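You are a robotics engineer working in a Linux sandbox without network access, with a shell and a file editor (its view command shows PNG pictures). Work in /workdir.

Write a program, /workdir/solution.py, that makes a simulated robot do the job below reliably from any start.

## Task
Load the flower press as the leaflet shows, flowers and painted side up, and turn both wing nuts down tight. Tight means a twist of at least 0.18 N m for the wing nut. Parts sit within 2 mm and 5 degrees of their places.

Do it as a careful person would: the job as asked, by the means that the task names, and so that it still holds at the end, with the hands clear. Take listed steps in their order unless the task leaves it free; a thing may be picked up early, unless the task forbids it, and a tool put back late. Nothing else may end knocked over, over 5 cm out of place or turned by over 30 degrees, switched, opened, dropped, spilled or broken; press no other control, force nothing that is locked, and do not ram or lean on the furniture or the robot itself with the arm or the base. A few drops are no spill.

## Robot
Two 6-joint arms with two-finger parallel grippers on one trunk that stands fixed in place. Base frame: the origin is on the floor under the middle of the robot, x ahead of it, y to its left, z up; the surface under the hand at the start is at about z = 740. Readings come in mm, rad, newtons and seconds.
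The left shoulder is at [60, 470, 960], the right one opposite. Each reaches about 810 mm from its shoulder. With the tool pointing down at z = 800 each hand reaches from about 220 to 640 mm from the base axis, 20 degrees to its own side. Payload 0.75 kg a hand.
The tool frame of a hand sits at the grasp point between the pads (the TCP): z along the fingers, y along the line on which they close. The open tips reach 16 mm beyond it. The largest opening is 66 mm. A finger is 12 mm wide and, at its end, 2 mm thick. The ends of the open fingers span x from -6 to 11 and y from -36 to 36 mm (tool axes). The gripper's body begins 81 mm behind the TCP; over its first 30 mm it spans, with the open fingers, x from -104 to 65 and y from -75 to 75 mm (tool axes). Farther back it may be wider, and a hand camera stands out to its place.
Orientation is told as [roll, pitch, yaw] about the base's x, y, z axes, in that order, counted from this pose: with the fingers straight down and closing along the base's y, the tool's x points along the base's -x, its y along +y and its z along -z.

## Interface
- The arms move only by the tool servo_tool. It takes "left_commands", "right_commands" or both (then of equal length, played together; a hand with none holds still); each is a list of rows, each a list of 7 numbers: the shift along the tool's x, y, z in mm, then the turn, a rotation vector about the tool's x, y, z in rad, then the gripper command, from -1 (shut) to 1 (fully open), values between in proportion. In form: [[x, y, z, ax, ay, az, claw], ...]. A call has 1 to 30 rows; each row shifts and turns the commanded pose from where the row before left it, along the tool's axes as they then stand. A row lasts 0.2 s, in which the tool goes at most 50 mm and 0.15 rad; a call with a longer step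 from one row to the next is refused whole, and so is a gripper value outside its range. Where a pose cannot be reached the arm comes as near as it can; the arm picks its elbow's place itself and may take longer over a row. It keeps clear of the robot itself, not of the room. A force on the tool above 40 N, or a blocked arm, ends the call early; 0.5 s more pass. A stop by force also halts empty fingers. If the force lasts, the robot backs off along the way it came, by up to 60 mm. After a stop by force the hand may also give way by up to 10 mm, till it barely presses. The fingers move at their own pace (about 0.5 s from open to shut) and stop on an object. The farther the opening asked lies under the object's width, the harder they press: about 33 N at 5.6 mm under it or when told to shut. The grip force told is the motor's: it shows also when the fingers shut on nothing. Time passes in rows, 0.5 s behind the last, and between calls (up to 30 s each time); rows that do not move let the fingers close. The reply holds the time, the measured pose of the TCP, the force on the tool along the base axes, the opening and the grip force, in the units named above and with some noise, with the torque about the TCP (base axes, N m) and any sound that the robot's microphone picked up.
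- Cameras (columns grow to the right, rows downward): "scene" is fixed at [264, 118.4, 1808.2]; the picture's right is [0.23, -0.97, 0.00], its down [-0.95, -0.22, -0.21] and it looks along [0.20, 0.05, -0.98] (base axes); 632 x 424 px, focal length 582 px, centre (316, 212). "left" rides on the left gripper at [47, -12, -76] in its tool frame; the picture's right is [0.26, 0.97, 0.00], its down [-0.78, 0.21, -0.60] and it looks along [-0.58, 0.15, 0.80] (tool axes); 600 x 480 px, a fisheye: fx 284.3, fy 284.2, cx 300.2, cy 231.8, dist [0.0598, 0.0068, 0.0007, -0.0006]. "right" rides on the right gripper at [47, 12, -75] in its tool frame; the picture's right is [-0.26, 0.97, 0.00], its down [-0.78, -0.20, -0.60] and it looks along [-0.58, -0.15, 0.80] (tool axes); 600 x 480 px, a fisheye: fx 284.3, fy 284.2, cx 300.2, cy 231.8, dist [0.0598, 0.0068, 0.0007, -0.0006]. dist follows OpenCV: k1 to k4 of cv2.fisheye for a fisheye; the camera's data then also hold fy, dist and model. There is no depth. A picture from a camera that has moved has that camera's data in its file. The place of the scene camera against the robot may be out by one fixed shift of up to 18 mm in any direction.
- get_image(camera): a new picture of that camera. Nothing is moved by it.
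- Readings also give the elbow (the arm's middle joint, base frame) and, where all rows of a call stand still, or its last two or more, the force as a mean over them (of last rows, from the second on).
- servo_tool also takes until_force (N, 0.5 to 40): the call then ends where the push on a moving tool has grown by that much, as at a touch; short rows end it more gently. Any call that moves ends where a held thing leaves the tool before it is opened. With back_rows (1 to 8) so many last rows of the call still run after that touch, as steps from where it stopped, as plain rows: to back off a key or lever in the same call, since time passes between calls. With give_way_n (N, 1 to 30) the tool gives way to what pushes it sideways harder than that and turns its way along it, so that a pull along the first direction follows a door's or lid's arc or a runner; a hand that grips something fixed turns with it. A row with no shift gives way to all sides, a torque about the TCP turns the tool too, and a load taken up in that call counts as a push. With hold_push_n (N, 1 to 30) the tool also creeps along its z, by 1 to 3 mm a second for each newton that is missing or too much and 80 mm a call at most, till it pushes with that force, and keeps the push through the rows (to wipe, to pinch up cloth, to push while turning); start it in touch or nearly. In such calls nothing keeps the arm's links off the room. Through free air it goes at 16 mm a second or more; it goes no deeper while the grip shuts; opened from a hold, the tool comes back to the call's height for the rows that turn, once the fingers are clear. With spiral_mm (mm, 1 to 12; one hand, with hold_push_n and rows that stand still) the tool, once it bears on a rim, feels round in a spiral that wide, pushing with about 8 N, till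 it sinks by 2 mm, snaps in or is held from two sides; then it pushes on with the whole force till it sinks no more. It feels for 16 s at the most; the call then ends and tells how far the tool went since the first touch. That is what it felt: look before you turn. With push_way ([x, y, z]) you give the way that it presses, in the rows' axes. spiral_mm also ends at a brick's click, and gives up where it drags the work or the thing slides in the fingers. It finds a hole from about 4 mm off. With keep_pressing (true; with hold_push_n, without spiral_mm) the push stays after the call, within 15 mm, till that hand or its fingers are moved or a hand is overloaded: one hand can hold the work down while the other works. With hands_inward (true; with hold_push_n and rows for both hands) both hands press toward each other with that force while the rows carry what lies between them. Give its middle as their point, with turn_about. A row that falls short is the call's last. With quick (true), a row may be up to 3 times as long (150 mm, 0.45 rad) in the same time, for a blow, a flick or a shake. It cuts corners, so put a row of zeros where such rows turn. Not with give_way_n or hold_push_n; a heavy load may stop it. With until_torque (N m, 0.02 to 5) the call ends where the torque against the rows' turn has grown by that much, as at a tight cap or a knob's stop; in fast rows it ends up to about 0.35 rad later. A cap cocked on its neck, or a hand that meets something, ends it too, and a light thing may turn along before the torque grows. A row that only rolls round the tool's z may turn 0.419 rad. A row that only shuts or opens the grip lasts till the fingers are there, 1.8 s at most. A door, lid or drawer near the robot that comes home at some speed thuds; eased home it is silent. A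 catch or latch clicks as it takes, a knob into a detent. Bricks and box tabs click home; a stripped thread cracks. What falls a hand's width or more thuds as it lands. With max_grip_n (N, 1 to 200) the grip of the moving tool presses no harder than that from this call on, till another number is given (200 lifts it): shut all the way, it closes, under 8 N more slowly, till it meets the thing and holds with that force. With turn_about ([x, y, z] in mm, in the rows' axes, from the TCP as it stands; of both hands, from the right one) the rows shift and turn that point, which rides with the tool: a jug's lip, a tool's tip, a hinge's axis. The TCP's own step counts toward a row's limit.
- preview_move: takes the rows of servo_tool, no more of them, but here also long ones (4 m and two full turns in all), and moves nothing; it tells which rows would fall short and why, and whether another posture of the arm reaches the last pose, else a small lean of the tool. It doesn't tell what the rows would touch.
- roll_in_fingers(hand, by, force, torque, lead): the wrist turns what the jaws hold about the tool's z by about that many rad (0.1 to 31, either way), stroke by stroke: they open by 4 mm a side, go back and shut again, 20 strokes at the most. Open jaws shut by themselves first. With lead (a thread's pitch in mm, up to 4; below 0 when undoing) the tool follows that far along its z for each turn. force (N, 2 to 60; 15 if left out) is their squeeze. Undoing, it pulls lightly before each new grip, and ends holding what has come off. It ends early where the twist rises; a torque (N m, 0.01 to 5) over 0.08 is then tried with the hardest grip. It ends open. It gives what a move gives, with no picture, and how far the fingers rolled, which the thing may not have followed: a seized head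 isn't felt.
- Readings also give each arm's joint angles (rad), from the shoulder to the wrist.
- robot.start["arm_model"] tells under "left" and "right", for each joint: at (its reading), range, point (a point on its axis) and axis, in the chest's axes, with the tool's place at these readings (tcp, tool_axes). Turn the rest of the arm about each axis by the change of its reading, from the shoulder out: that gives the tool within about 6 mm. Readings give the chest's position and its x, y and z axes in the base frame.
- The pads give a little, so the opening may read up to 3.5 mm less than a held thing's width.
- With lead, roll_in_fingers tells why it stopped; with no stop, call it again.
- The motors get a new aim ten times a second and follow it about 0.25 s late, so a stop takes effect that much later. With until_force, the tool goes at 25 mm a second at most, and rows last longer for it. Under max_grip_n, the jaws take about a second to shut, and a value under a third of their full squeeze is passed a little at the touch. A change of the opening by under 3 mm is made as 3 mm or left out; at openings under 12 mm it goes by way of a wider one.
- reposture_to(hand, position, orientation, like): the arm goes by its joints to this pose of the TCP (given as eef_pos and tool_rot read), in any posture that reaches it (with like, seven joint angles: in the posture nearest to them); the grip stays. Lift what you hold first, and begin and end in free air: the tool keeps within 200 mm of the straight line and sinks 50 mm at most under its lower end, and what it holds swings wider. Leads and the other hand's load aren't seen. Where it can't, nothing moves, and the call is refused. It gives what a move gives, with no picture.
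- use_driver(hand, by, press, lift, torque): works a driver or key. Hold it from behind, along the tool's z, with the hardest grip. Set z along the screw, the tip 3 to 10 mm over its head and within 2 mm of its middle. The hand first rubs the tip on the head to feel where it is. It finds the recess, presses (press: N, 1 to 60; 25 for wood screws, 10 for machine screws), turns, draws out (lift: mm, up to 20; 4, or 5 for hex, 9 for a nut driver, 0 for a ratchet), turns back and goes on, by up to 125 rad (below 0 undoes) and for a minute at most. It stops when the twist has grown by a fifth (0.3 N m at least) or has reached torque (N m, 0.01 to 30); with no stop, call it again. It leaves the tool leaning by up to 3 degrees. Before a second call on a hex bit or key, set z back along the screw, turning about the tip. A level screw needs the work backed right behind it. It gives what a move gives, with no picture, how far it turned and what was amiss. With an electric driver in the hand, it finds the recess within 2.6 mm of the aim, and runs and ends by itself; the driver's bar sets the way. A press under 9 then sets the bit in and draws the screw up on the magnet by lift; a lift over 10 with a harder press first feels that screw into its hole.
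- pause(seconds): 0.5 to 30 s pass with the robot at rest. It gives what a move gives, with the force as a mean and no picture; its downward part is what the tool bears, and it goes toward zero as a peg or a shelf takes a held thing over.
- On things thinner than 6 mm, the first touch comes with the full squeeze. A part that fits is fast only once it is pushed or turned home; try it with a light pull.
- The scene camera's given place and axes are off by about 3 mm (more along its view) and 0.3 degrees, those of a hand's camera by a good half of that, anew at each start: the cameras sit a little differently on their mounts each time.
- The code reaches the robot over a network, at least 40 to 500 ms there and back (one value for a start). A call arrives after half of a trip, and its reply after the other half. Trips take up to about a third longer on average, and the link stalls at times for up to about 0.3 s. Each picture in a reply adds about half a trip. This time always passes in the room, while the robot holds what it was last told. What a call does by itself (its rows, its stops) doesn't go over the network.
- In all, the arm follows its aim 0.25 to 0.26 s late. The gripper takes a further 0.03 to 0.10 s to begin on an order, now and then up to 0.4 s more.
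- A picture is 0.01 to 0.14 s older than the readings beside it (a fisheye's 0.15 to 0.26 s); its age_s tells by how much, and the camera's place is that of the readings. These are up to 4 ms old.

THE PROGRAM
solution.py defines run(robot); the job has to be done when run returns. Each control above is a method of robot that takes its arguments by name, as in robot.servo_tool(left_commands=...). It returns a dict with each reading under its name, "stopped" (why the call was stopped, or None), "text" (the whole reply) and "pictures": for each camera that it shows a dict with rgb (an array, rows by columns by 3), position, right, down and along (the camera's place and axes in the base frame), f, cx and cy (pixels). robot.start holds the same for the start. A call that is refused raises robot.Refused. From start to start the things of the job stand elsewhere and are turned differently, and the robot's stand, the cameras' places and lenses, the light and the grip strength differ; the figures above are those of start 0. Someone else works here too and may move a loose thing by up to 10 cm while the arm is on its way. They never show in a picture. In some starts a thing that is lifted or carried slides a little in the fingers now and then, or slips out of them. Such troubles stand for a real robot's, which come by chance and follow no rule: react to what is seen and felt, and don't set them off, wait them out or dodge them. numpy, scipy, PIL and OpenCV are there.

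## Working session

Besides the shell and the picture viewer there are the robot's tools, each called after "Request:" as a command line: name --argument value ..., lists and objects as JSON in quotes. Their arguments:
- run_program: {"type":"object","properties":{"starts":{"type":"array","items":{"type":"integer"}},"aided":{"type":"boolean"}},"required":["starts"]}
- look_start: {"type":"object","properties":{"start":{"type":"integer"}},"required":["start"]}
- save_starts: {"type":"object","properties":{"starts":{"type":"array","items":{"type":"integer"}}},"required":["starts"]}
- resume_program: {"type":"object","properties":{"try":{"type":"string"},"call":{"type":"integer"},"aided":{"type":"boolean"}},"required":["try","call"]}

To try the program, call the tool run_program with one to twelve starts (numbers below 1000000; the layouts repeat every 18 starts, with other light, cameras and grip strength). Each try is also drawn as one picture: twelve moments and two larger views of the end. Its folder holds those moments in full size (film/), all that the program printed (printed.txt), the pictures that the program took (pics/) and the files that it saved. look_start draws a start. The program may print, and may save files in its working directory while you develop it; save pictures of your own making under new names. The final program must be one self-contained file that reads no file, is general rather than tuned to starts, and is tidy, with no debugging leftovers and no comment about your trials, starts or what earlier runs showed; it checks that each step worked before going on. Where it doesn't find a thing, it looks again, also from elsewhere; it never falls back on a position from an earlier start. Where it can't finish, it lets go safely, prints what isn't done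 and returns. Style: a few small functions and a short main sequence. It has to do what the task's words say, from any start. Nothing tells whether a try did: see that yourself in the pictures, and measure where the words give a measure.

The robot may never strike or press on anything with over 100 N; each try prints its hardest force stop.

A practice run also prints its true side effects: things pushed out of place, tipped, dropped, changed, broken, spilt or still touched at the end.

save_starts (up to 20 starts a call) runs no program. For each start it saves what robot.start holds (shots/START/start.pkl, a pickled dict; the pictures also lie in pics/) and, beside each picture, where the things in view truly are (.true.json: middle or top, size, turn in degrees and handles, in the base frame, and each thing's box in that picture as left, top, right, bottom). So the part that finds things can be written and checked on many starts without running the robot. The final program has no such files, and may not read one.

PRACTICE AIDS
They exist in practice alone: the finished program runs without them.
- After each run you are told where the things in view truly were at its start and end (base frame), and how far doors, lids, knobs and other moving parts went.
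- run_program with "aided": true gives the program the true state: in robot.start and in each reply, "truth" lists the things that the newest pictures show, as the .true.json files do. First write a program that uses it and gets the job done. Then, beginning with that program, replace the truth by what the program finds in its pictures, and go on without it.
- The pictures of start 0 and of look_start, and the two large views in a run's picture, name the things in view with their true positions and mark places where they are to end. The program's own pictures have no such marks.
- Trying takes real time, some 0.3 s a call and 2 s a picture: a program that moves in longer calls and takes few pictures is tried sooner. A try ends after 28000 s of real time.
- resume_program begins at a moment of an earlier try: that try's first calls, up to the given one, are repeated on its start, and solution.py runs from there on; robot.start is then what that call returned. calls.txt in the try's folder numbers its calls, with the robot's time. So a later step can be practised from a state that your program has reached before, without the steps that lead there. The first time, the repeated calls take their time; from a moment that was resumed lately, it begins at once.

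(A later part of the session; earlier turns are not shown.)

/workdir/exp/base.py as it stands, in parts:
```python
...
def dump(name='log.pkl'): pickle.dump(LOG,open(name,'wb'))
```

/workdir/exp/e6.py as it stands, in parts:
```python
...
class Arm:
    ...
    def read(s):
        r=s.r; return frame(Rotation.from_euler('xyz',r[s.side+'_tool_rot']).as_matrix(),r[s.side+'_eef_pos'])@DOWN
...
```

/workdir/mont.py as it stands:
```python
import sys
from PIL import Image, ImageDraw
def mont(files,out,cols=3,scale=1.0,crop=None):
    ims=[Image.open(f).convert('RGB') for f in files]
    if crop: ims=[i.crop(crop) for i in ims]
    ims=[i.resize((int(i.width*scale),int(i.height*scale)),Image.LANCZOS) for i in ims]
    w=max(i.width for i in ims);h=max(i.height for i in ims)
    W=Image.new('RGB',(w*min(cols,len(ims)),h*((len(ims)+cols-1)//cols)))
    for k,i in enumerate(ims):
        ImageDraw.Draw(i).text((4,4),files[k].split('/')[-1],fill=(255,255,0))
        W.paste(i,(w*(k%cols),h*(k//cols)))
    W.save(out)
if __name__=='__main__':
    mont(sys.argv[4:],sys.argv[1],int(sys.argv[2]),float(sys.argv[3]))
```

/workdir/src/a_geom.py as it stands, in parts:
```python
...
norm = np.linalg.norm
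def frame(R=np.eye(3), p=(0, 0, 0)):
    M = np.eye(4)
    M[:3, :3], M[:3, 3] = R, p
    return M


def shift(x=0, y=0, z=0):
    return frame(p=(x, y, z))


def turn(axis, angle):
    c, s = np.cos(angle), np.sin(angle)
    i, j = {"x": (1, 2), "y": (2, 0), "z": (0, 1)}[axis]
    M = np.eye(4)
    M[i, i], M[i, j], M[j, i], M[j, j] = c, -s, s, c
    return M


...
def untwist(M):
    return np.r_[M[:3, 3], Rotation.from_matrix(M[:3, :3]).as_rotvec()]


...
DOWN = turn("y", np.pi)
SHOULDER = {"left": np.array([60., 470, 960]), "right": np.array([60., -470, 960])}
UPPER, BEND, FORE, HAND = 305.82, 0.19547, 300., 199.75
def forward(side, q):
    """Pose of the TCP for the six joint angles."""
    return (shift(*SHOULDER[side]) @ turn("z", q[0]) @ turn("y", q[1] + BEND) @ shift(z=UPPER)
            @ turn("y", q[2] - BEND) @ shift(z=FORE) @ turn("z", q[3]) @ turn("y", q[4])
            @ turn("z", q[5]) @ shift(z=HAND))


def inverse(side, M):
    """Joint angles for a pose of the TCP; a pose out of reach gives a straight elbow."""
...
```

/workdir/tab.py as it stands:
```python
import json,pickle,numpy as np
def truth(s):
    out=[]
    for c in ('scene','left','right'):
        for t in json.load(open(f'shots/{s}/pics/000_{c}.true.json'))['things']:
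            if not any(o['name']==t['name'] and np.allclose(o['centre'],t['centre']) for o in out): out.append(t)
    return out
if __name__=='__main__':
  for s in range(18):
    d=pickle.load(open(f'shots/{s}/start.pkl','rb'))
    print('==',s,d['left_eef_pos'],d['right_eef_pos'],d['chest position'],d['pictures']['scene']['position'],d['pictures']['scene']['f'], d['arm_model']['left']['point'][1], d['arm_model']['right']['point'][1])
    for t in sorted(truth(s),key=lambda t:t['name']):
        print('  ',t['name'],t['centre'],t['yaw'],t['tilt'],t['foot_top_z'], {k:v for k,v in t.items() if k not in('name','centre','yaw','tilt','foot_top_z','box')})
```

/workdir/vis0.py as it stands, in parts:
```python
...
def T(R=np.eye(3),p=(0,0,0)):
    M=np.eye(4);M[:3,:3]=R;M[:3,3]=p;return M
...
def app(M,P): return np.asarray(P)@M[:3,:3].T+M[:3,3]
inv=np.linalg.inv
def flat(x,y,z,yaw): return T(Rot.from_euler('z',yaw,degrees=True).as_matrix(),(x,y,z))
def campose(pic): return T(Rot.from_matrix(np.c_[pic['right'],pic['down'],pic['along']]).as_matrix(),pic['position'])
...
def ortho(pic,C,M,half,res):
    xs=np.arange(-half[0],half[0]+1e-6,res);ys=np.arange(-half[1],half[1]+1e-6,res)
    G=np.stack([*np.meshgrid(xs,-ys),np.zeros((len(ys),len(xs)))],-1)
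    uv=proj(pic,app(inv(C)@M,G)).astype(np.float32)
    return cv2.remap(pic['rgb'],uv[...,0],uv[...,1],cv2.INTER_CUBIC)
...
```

View /workdir/runs/008_start7/film.png

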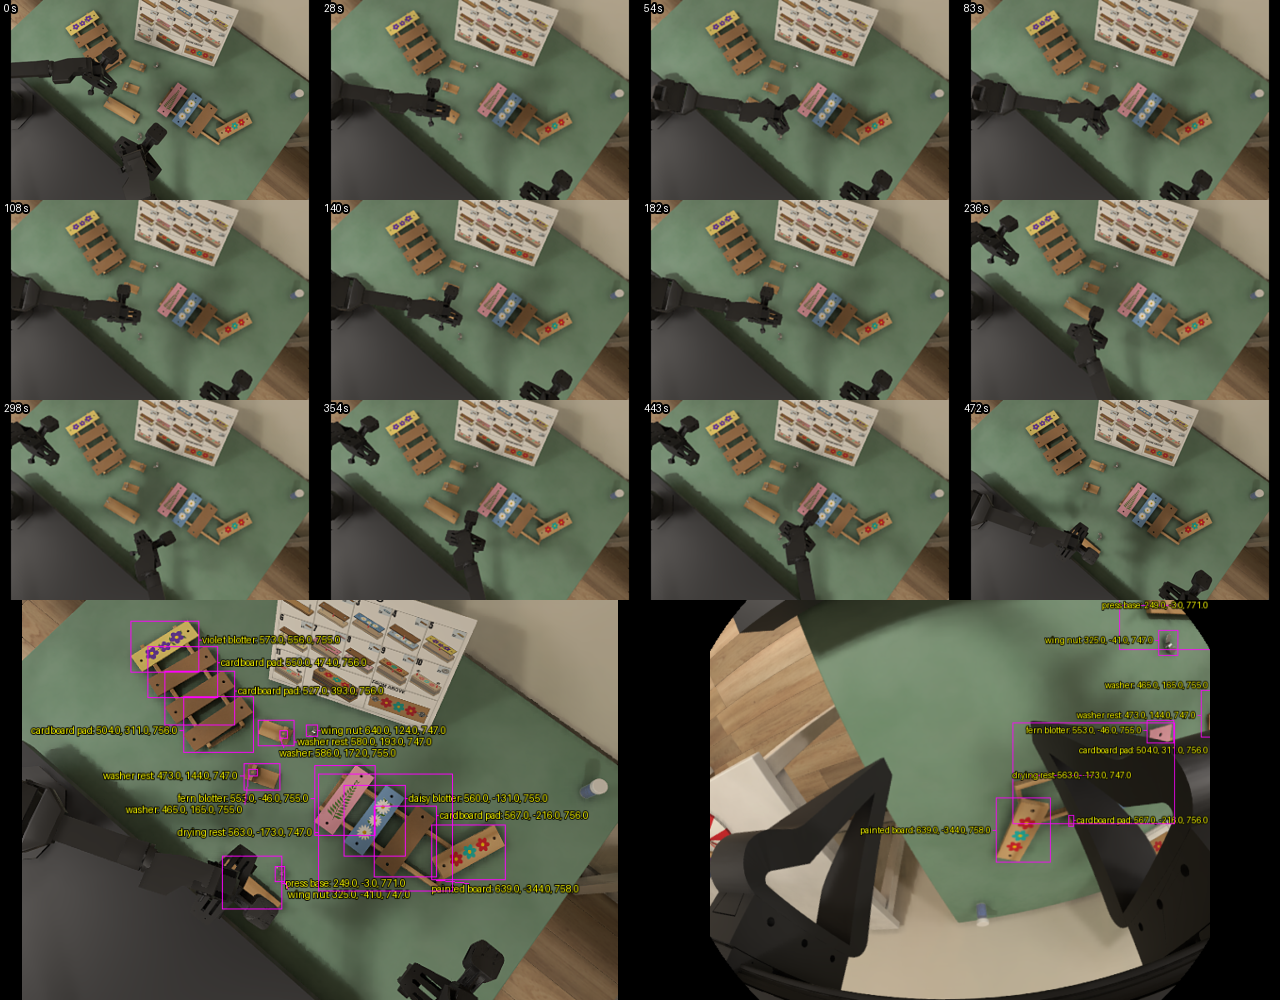

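```bash
cd /workdir && cat > a12.py <<'EOF'
import pickle,sys,glob
exec(open('src/a_geom.py').read())
np.set_printoptions(precision=1,suppress=True,linewidth=200)
import matplotlib
EOF
python -c "import matplotlib" ; cat > a12.py <<'EOF'
import pickle,sys,glob
exec(open('src/a_geom.py').read())
np.set_printoptions(precision=1,suppress=True,linewidth=200)
D=pickle.load(open('runs/008_start7/ctl.pkl','rb'))
n=0
for side,mode,it,g,q0,c,r in D:
    M=frame(Rotation.from_euler('xyz',r[side+'_tool_rot']).as_matrix(),r[side+'_eef_pos'])@DOWN
    q=inverse(side,M)
    if mode==1 and n<28:
        n+=1
        f=lambda v:' '.join('%5.1f'%x for x in v*1e3)
        print(side[0],it,'cmd-q0',f(c-q0) if it>=0 else ' '*35,'| dq',f(q-q0) if it>=0 else ' '*35,'| err',f(q-g),r['time'])
EOF
python a12.py
```

```text
l -1 cmd-q0                                     | dq                                     | err  -2.4   0.0  -0.5   0.2   1.5  -3.4 29.5
l 0 cmd-q0   3.2  -0.2   4.3  -1.3  -7.2   4.8 | dq   2.3   0.2  -1.1   0.2   1.9   0.2 | err  -0.1   0.2  -1.6   0.4   3.3  -3.2 32.7
l 1 cmd-q0   0.3  -6.6   7.2  -2.6  -7.2   4.8 | dq   0.1   0.4  -1.9  -0.0   1.4   0.1 | err   0.0   0.6  -3.4   0.4   4.8  -3.1 35.9
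l 2 cmd-q0  -0.1 -19.4   7.2  -2.6 -12.0   4.8 | dq   0.0  -1.3   0.0   0.9  -5.0  -0.3 | err   0.0  -0.6  -3.4   1.3  -0.3  -3.4 39.0
l 3 cmd-q0  -0.2   8.9   7.2  -4.8   1.9   4.8 | dq   0.9   1.6   3.5  -0.9   1.2   1.3 | err   0.9   0.9   0.1   0.4   0.9  -2.2 42.2
l 4 cmd-q0  -3.2 -24.0  -1.0  -2.6  -7.2   4.8 | dq  -1.5  -2.3   2.1   2.4  -4.4   1.4 | err  -0.6  -1.3   2.2   2.8  -3.4  -0.7 45.4
l 5 cmd-q0   2.4  11.2  -7.2  -4.8   5.6   4.4 | dq   0.7   1.0  -1.0   0.2   6.1  -0.4 | err   0.1  -0.3   1.2   3.0   2.6  -1.2 48.6
l -1 cmd-q0                                     | dq                                     | err  -0.2  -1.3  -4.3   1.4  -1.6  -4.8 102.0
l 0 cmd-q0   0.9  11.2  11.5  -4.8   5.6   9.6 | dq   0.9   2.2   2.7   0.2   7.1   0.9 | err   0.7   1.0  -1.6   1.6   5.5  -4.0 105.2
l 1 cmd-q0  -2.9 -24.0   7.2  -4.8 -12.7   4.8 | dq  -0.9  -0.5   2.3   1.6  -7.0  -1.4 | err  -0.1   0.5   0.7   3.2  -1.5  -5.3 108.3
l 2 cmd-q0   0.5 -13.9  -6.6  -4.8   5.6  10.1 | dq   0.0   0.3  -3.1   2.6   7.5   4.2 | err  -0.1   0.8  -2.3   5.8   6.0  -1.1 111.5
l 3 cmd-q0   0.4 -24.0   7.2 -10.6 -13.2   4.8 | dq  -0.5  -1.4   0.3  -1.4  -1.8  -0.0 | err  -0.6  -0.6  -2.0   4.4   4.1  -1.1 114.8
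l 4 cmd-q0   2.2   7.9   7.2  -9.2 -11.3   4.8 | dq   1.1   1.8  -1.5  -0.5   4.8   1.2 | err   0.5   1.3  -3.5   3.9   8.9   0.1 118.2
l 5 cmd-q0  -2.0 -24.0   7.2  -4.8 -16.1  -0.4 | dq  -0.0  -0.7  -0.2   0.7  -2.2  -0.3 | err   0.5   0.6  -3.7   4.6   6.7  -0.2 121.3
l -1 cmd-q0                                     | dq                                     | err  -0.5   4.8  -2.6   2.9   1.3  -2.2 172.6
l 0 cmd-q0   1.8 -28.8   7.2  -4.8  -7.2   4.8 | dq   1.1  -1.5  -0.5   3.3   2.4  -0.0 | err   0.6   3.3  -3.1   6.2   3.7  -2.2 175.8
l 1 cmd-q0  -2.6 -24.0   7.2 -11.0  -7.2   4.8 | dq   0.9  -2.0   4.7  -2.5  -4.3   1.7 | err   1.6   1.3   1.6   3.7  -0.6  -0.5 179.0
l 2 cmd-q0  -3.2 -24.0  -7.2  -4.8   3.9   2.8 | dq   0.7   0.0  -7.8   0.4   9.8  -1.4 | err   2.3   1.3  -6.2   4.1   9.2  -1.8 182.2
l 3 cmd-q0  -3.2 -24.0  13.4  -8.9 -16.4   4.8 | dq   2.3  -0.3   3.4  -2.1  -2.7   3.0 | err   4.6   1.0  -2.8   2.0   6.5   1.1 185.3
l 4 cmd-q0  -7.8 -24.0   7.2  -4.8 -13.7  -4.8 | dq  -1.5  -1.9   0.9   1.0   0.8  -4.8 | err   3.1  -0.9  -1.9   3.1   7.3  -3.7 188.5
l 5 cmd-q0  -3.2  11.2   7.2  -4.8 -14.5   4.8 | dq   0.7   0.1   2.2   1.0   2.5   2.4 | err   3.8  -0.7   0.4   4.1   9.8  -1.3 191.7
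r -1 cmd-q0                                     | dq                                     | err   5.6   6.9  -6.6  -5.1   4.9   9.7 250.1
r 0 cmd-q0  -8.8 -30.9  13.8   9.9 -12.1 -14.5 | dq  -5.8   0.5  -4.4   4.9   9.5  -6.6 | err  -0.2   7.4 -11.0  -0.2  14.4   3.2 253.3
r 1 cmd-q0   0.8 -31.4  18.2   1.2 -21.6  -4.8 | dq   0.3  -1.5   1.0  -0.6  -2.3  -4.5 | err   0.1   5.8  -9.9  -0.8  12.1  -1.3 256.5
r 2 cmd-q0  -0.5 -29.8  17.1   4.7 -19.3   4.8 | dq  -0.4  -1.9   1.8   2.5  -6.7  -3.3 | err  -0.3   3.9  -8.2   1.7   5.4  -4.6 259.7
r 3 cmd-q0   1.2 -24.0  15.4  -4.8 -12.6   9.4 | dq   0.4   0.1   6.6  -4.7  -7.3   6.1 | err   0.1   4.0  -1.6  -3.0  -1.9   1.5 262.9
r 4 cmd-q0  -0.5 -24.0   7.2   4.8   5.6  -4.8 | dq   0.4  -1.0   0.2   4.9   6.5  -0.3 | err   0.5   2.9  -1.4   1.9   4.6   1.2 266.0
r 5 cmd-q0  -2.1 -24.0   7.2  -4.8 -11.8  -4.8 | dq   0.4  -1.2   0.4  -4.9  -4.8  -2.9 | err   1.0   1.8  -1.1  -3.0  -0.2  -1.7 269.2Traceback (most recent call last):
  File "<string>", line 1, in <module>
    import matplotlib
ModuleNotFoundError: No module named 'matplotlib'
```

```bash
cd /workdir
python -c "
import pickle,cv2,numpy as np
L=pickle.load(open('runs/003_start7/log.pkl','rb'))
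for i,(tag,c,r,s) in enumerate(L): print(i,tag,c,s['left_eef_pos'],s['left_tool_rot'])
ims=[cv2.resize(r['pictures'][c]['rgb'],(400,320),interpolation=cv2.INTER_AREA) for tag,c,r,s in L][:12]
while len(ims)%4: ims.append(ims[0]*0)
cv2.imwrite('pics/m.png',np.vstack([np.hstack(ims[i:i+4]) for i in range(0,len(ims),4)])[...,::-1])
"
```

```text
0 a left [363.2, 107.6, 902.3] [0.003, 0.002, 0.001]
1 base left [367.5, 102.3, 867.1] [0.009, -0.012, -1.395]
2 base left [367.0, 102.4, 838.3] [0.009, -0.014, -1.395]
3 small left [366.8, 102.7, 837.9] [0.008, -0.012, -1.396]
4 small left [367.2, 103.9, 835.1] [0.005, -0.007, -1.398]
5 small left [367.4, 103.9, 835.0] [0.005, -0.007, -1.396]
6 small left [368.3, 104.2, 833.9] [0.005, -0.005, -1.398]
7 small left [368.5, 104.1, 834.0] [0.005, -0.005, -1.396]
8 small left [368.6, 104.2, 833.9] [0.005, -0.005, -1.396]
9 small left [368.4, 104.4, 833.7] [0.003, -0.005, -1.396]
10 small left [366.7, 105.0, 832.4] [0.002, -0.002, -1.398]
11 small left [365.3, 106.9, 829.8] [0.0, 0.003, -1.398]
12 small left [364.0, 108.4, 827.9] [-0.002, 0.005, -1.398]
13 small left [363.9, 108.5, 827.9] [-0.002, 0.005, -1.398]
14 small left [364.0, 108.3, 828.1] [-0.002, 0.005, -1.398]
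15 small left [363.9, 108.2, 828.8] [-0.003, 0.007, -1.398]
16 small left [363.7, 108.4, 829.2] [-0.005, 0.01, -1.398]
17 small left [363.9, 108.1, 829.5] [-0.003, 0.009, -1.398]
18 small left [364.4, 108.0, 829.9] [-0.004, 0.007, -1.398]
19 washer left [462.6, 164.0, 831.6] [0.0, -0.002, 0.001]
20 washer left [467.7, 161.6, 803.1] [-0.01, -0.014, 0.002]
21 pad left [503.6, 308.4, 838.8] [-0.003, 0.026, -0.239]
22 pad left [505.8, 307.9, 809.1] [-0.007, -0.012, -0.239]
23  scene [497.9, 312.6, 886.4] [0.002, 0.037, -0.007]
24 nut right [499.1, 312.2, 887.8] [0.002, 0.033, -0.002]
25 nut right [499.1, 312.3, 888.2] [0.002, 0.032, -0.002]
26 nut right [499.5, 312.2, 889.3] [0.0, 0.03, -0.001]
27 nut right [500.1, 312.2, 890.2] [0.0, 0.028, -0.001]
```

View /workdir/pics/m.png

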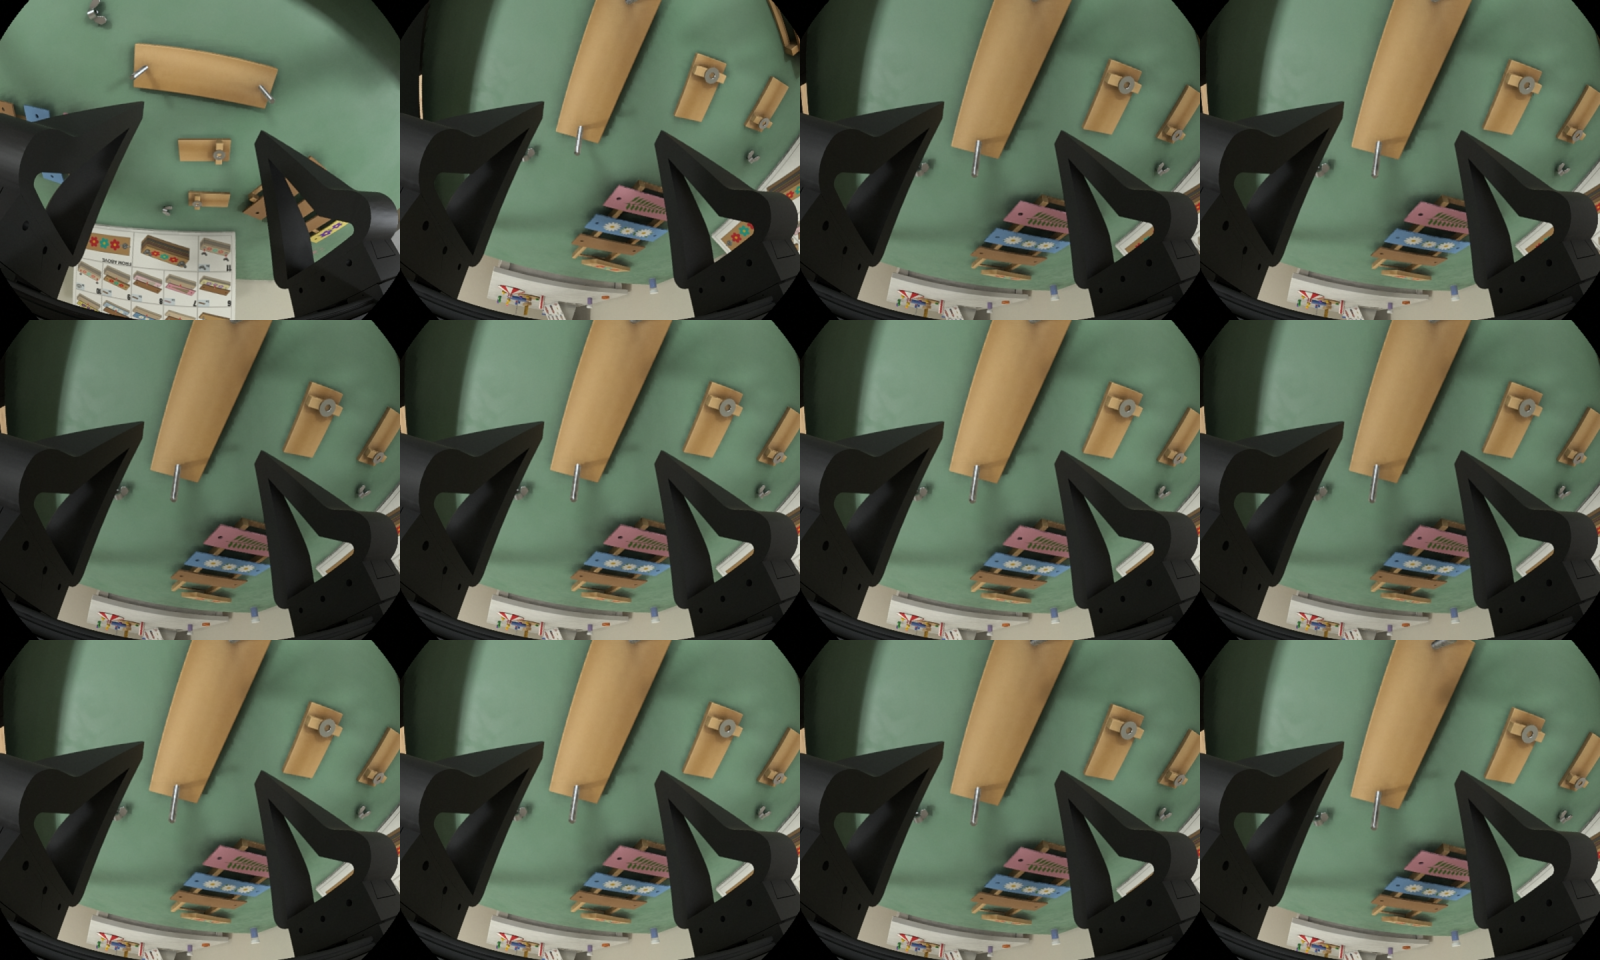

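```bash
cd /workdir && python -c "
import pickle,cv2,numpy as np
L=pickle.load(open('runs/003_start7/log.pkl','rb'))
def crop(i,x,y,w=40):
    tag,c,r,s=L[i];im=r['pictures'][c]['rgb'];y=max(y,w)
    return cv2.resize(im[y-w:y+w,x-w:x+w],(400,400),interpolation=cv2.INTER_CUBIC)
a=np.hstack([crop(14,263,245,30),crop(14,305,0,30),crop(0,145,20,30)])
b=np.hstack([cv2.resize(L[i][2]['pictures'][L[i][1]]['rgb'],(400,320),interpolation=cv2.INTER_AREA) for i in (20,22,27)])
cv2.imwrite('pics/m.png',np.vstack([a,b])[...,::-1])
"
```

```text
(no output)
```

View /workdir/pics/m.png

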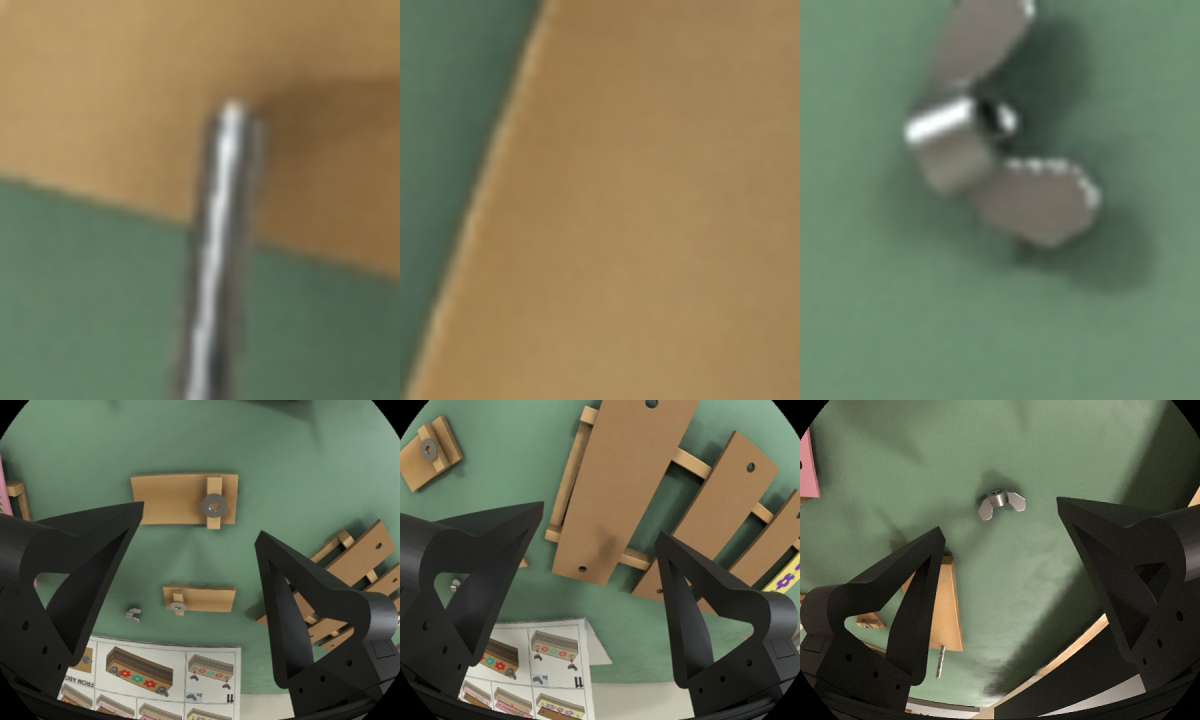

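```bash
cd /workdir && cat > a13.py <<'EOF'
from vis0 import *
from tab import *
import collections
np.set_printoptions(precision=2,suppress=True,linewidth=200)
S=collections.defaultdict(list);TB=[]
for s in range(18):
    d=pickle.load(open(f'shots/{s}/start.pkl','rb'))
    for c in('left','right'):
        pic=d['pictures'][c];C=campose(pic);rgb=pic['rgb'].astype(float)+2
        g=(rgb[...,1]>rgb[...,0]*1.03)&(rgb[...,1]>rgb[...,2]*1.03)&(rgb[...,1]>60)
        tb=np.median(rgb[g],0);TB.append(np.r_[tb,np.log(tb[[0,2]]/tb[1]),np.log(rgb[g][:,[0,2]]/rgb[g][:,1:2]).std(0),g.mean()])
        for t in truth(s):
            if t['size'][0]!=170: continue
            M=flat(*t['centre'][:2],t['foot_top_z'][1] if 'base' not in t['name'] else 752,t['yaw'])
            o=ortho(pic,C,M,(60,14),2).reshape(-1,3).astype(float)+2
            if (o.max(1)<60).mean()>.1 or app(inv(C),M[:3,3])[2]<100: continue
            m=np.median(o,0)/tb
            S[t['name']].append(np.r_[np.log(m[[0,2]]/m[1]),m[1]])
TB=np.array(TB);print(TB.min(0),TB.max(0),sep='\n')
for k,v in S.items(): v=np.array(v);print(k,len(v),np.percentile(v,[10,50,90],axis=0).T.ravel())
EOF
python a13.py; cat a9.py; python mont.py pics/m.png 6 0.4 $(for s in 0 1 2 3 4 5 6 8 9 10 11 12 13 14 15 16 17 7; do echo shots/$s/pics/000_right.png; done)
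```

```text
[ 96.   111.    83.    -0.31  -0.34   0.02   0.02   0.27]
[143.   160.   128.    -0.05  -0.14   0.11   0.04   0.46]
press base 17 [ 0.43  0.45  0.46 -0.23 -0.2  -0.18  0.87  0.95  1.09]
painted board 12 [ 0.32  0.46  0.51 -0.22 -0.19 -0.1   0.97  1.04  1.14]
cardboard pad 40 [ 0.47  0.49  0.51 -0.19 -0.18 -0.16  0.76  0.82  0.86]
daisy blotter 19 [-0.01  0.13  0.2   0.21  0.32  0.36  0.97  1.16  1.36]
fern blotter 15 [0.43 0.49 0.56 0.07 0.15 0.21 0.74 0.84 1.04]
violet blotter 1 [0.38 0.38 0.38 0.2  0.2  0.2  0.98 0.98 0.98]
import pickle,sys
sys.path.insert(0,'exp')
from vis0 import *
from kin import *
from base import pos_of,rot_of
from scipy.optimize import least_squares
np.set_printoptions(precision=2,suppress=True,linewidth=200)
D=pickle.load(open('cal2.pkl','rb'))
MOUNT={'left':T(Rot.from_euler('xyz',[-36.65,0,75.17],degrees=True).as_matrix(),(47.1,-12.55,-75.75)),'right':T(Rot.from_euler('xyz',[-36.65,0,104.83],degrees=True).as_matrix(),(47.1,12.55,-75.75))}
def grav(h,a):
    p,R,O,A=frames(h,a);e,w=O[2],O[3];s=O[0]
    ms=[(1,(s+e)/2,.8),(2,(e+w)/2,.9),(5,w+(p-w)*.42,.9)]
    return np.array([sum(m*9.81e-3*np.cross(c-O[j],[0,0,-1])@A[j] for k,c,m in ms if k>=j) for j in range(6)])
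if __name__=='__main__':
  for (s,h),(Ws,data) in D.items():
    data=[d for d in data if d['med']<0.2 and d['n']>120]
    Q=[ik(h,pos_of(d['r'],h),rot_of(d['r'],h)) for d in data];Ct=[inv(d['M']) for d in data]
    G=np.array([grav(h,a) for a in Q])
    def resid(x,mode):
        o=[]
        for a,C,g in zip(Q,Ct,G):
            dq=x[:6]*1e-3
            if mode>=1: dq=dq+np.r_[0,x[18],x[19],x[20],x[21],0]*1e-3*(g-G.mean(0))
            p,R=fk(h,a+dq);P=twist(x[12:18]*[1,1,1,1e-3,1e-3,1e-3])@T(R,p)@twist(x[6:12]*[1,1,1,1e-3,1e-3,1e-3])@MOUNT[h]
            v=T(p=(0,0,0))
            e=untwist(inv(P)@C);o.append(np.r_[app(C,[0,-30,170])-app(P,[0,-30,170]),P[:3,:3]@e[3:]*100])
        return np.array(o)
    for mode in(0,1):
        o=least_squares(lambda x:np.r_[resid(x,mode).ravel(),x[:6]/300,x[6:12]/[10,10,10,20,20,20],x[12:18]/[2,2,2,10,10,10],x[18:]/300],np.zeros(22),loss='soft_l1')
        r=resid(o.x,mode);print(s,h,len(data),'mode',mode,'rms',r.std(0),'\n   dq',o.x[:6],'tool',o.x[6:12],'world',o.x[12:18],'sag',o.x[18:])
```

View /workdir/pics/m.png

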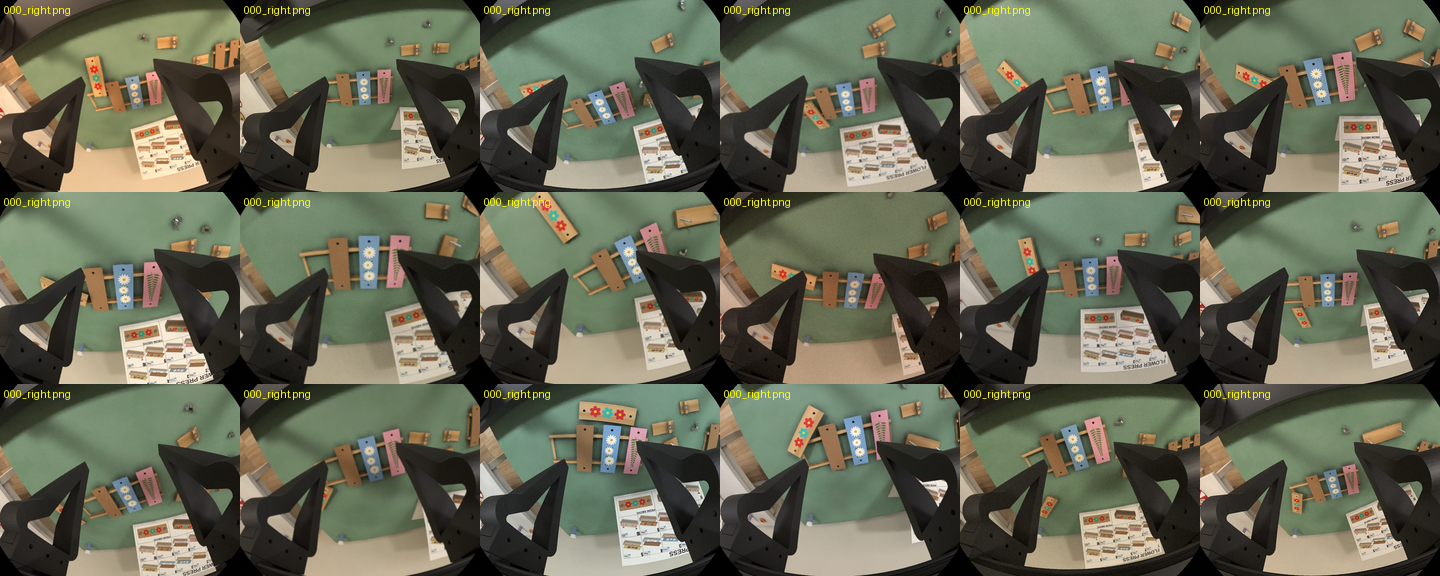

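```bash
cd /workdir && python -c "
import pickle
d=pickle.load(open('shots/0/start.pkl','rb'))
print(d['arm_model']['left']['range'],d['arm_model']['right']['range'])" && cat > exp/arm0.py <<'EOF'
import pickle
LAG = np.array([[-4, -32, -8, -5, -11, -5], [4, 14, 8, 5, 3, 5]]) * 1e-3
LOG=[]
def reachable(side, M):
    q = inverse(side, M)
    return q[2] > BEND + .35 and abs(q[3]) < 2.8 and .25 < q[4] < 2.1 and abs(q[5]) < 2.9
def hand(x,y,z,yaw=0,tilt=0): return flat(x,y,z,yaw)@DOWN@turn('y',tilt)
class Arm:
    def __init__(s,robot,side):
        s.robot,s.side,s.r=robot,side,robot.start; s.claw=1.
        s.aim=s.joints();s.offsets=np.zeros(6)
    def joints(s):
        r=s.r; return inverse(s.side,frame(Rotation.from_euler('xyz',r[s.side+'_tool_rot']).as_matrix(),r[s.side+'_eef_pos'])@DOWN)
    def send(s,qs,**k):
        rows=[];M=forward(s.side,s.aim)
        for q in qs:
            N=forward(s.side,q); rows.append([float(v) for v in untwist(inv(M)@N)]+[s.claw]); M=N
        s.aim=qs[-1].copy()
        for i in range(0,len(rows),30):
            s.r=s.robot.servo_tool(**{s.side+'_commands':rows[i:i+30]},**k)
            if 'reach' in s.r['text'] or s.r['stopped']: print(s.side,s.r['stopped'],s.r['text'][-300:])
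    def go(s,g,speed=1,**k):
        a=s.joints();way=[forward(s.side,a+(g-a)*t) for t in np.linspace(0,1,9)]
        steps=np.array([untwist(inv(p)@n) for p,n in zip(way,way[1:])])
        n=int(8*max(norm(steps[:,:3],axis=1).max()/35,norm(steps[:,3:],axis=1).max()/.11)/speed)+2
        L=np.where(g>a,LAG[1],LAG[0])
        s.send([a+L]+[a+(g-a)*(i+1)/n+L for i in range(n)]+[g+L]*2+[g+LAG.mean(0)],**k)
        LOG.append(('go',s.side,a,g,s.joints()))
    def to(s,M,**k): s.go(inverse(s.side,M)-s.offsets,**k)
    def pic(s,tag=''):
        r=s.robot.get_image(camera=s.side);p=r['pictures'][s.side];LOG.append(('pic',s.side,tag,p,s.joints(),r.get('truth')));return p
EOF
cat > exp/e7.py <<'EOF'
def run(robot):
    arms={h:Arm(robot,h) for h in('left','right')}
    sides=(('left',1),('right',-1))
    for side,sg in sides: arms[side].to(hand(330,sg*470,960))
    truth=robot.get_image(camera='scene')['truth']+robot.start['truth']
    for side,sg in sides:
        A=arms[side]
        for x,y,z,yaw in((330,470,930,0),(540,470,930,0),(470,130,930,0),(290,100,930,0)):
            A.to(hand(x,sg*y,z,sg*yaw));A.pic('survey')
        c=np.mean([t['centre'] for t in truth if t['size'][0]==170 and t['size'][2]<5 and (t['centre'][1]>100)==(sg>0)],0)
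        for yaw,tilt,d in((-1.5,0,110),(-.8,-.4,110),(0,-.2,70),(.8,.3,140),(1.5,-.3,110),(2.4,.5,90)):
            for back in np.linspace(0,.5,11):
                p=c+(np.r_[SHOULDER[side][:2],756]-c)*back
                M=hand(*p,np.arctan2(*(c-SHOULDER[side])[1::-1])+sg*yaw,tilt)@shift(z=-d)
                if reachable(side,M): A.to(M);A.pic('cal');break
        g=inverse(side,hand(260,sg*20,830,-sg*np.pi/2));A.go(g)
        for rep,sign in((1,1),(1,-1),(2,1),(2,-1)):
            for amp in np.arange(.6,2.3,.2):
                q=A.joints();half=(LAG[1]-LAG[0])/2;c=q+LAG.mean(0)+sign*amp*half*[1,0,1,1,1,1]
                A.send([c]*rep+[q+LAG.mean(0)]);LOG.append(('pulse',side,rep,c-q,A.joints()-q))
        A.to(hand(330,sg*470,960))
    pickle.dump(LOG,open('log.pkl','wb'))
EOF
cat src/a_geom.py exp/arm0.py exp/e7.py > solution.py
```

```text
[[-3.05433, 3.05433], [-1.81514, 1.22173], [0.0, 0.0], [0.03491, 3.10669], [-3.05433, 3.05433], [-1.8326, 2.19911], [-3.05433, 3.05433]] [[-3.05433, 3.05433], [-1.81514, 1.22173], [0.0, 0.0], [0.03491, 3.10669], [-3.05433, 3.05433], [-1.8326, 2.19911], [-3.05433, 3.05433]]
```

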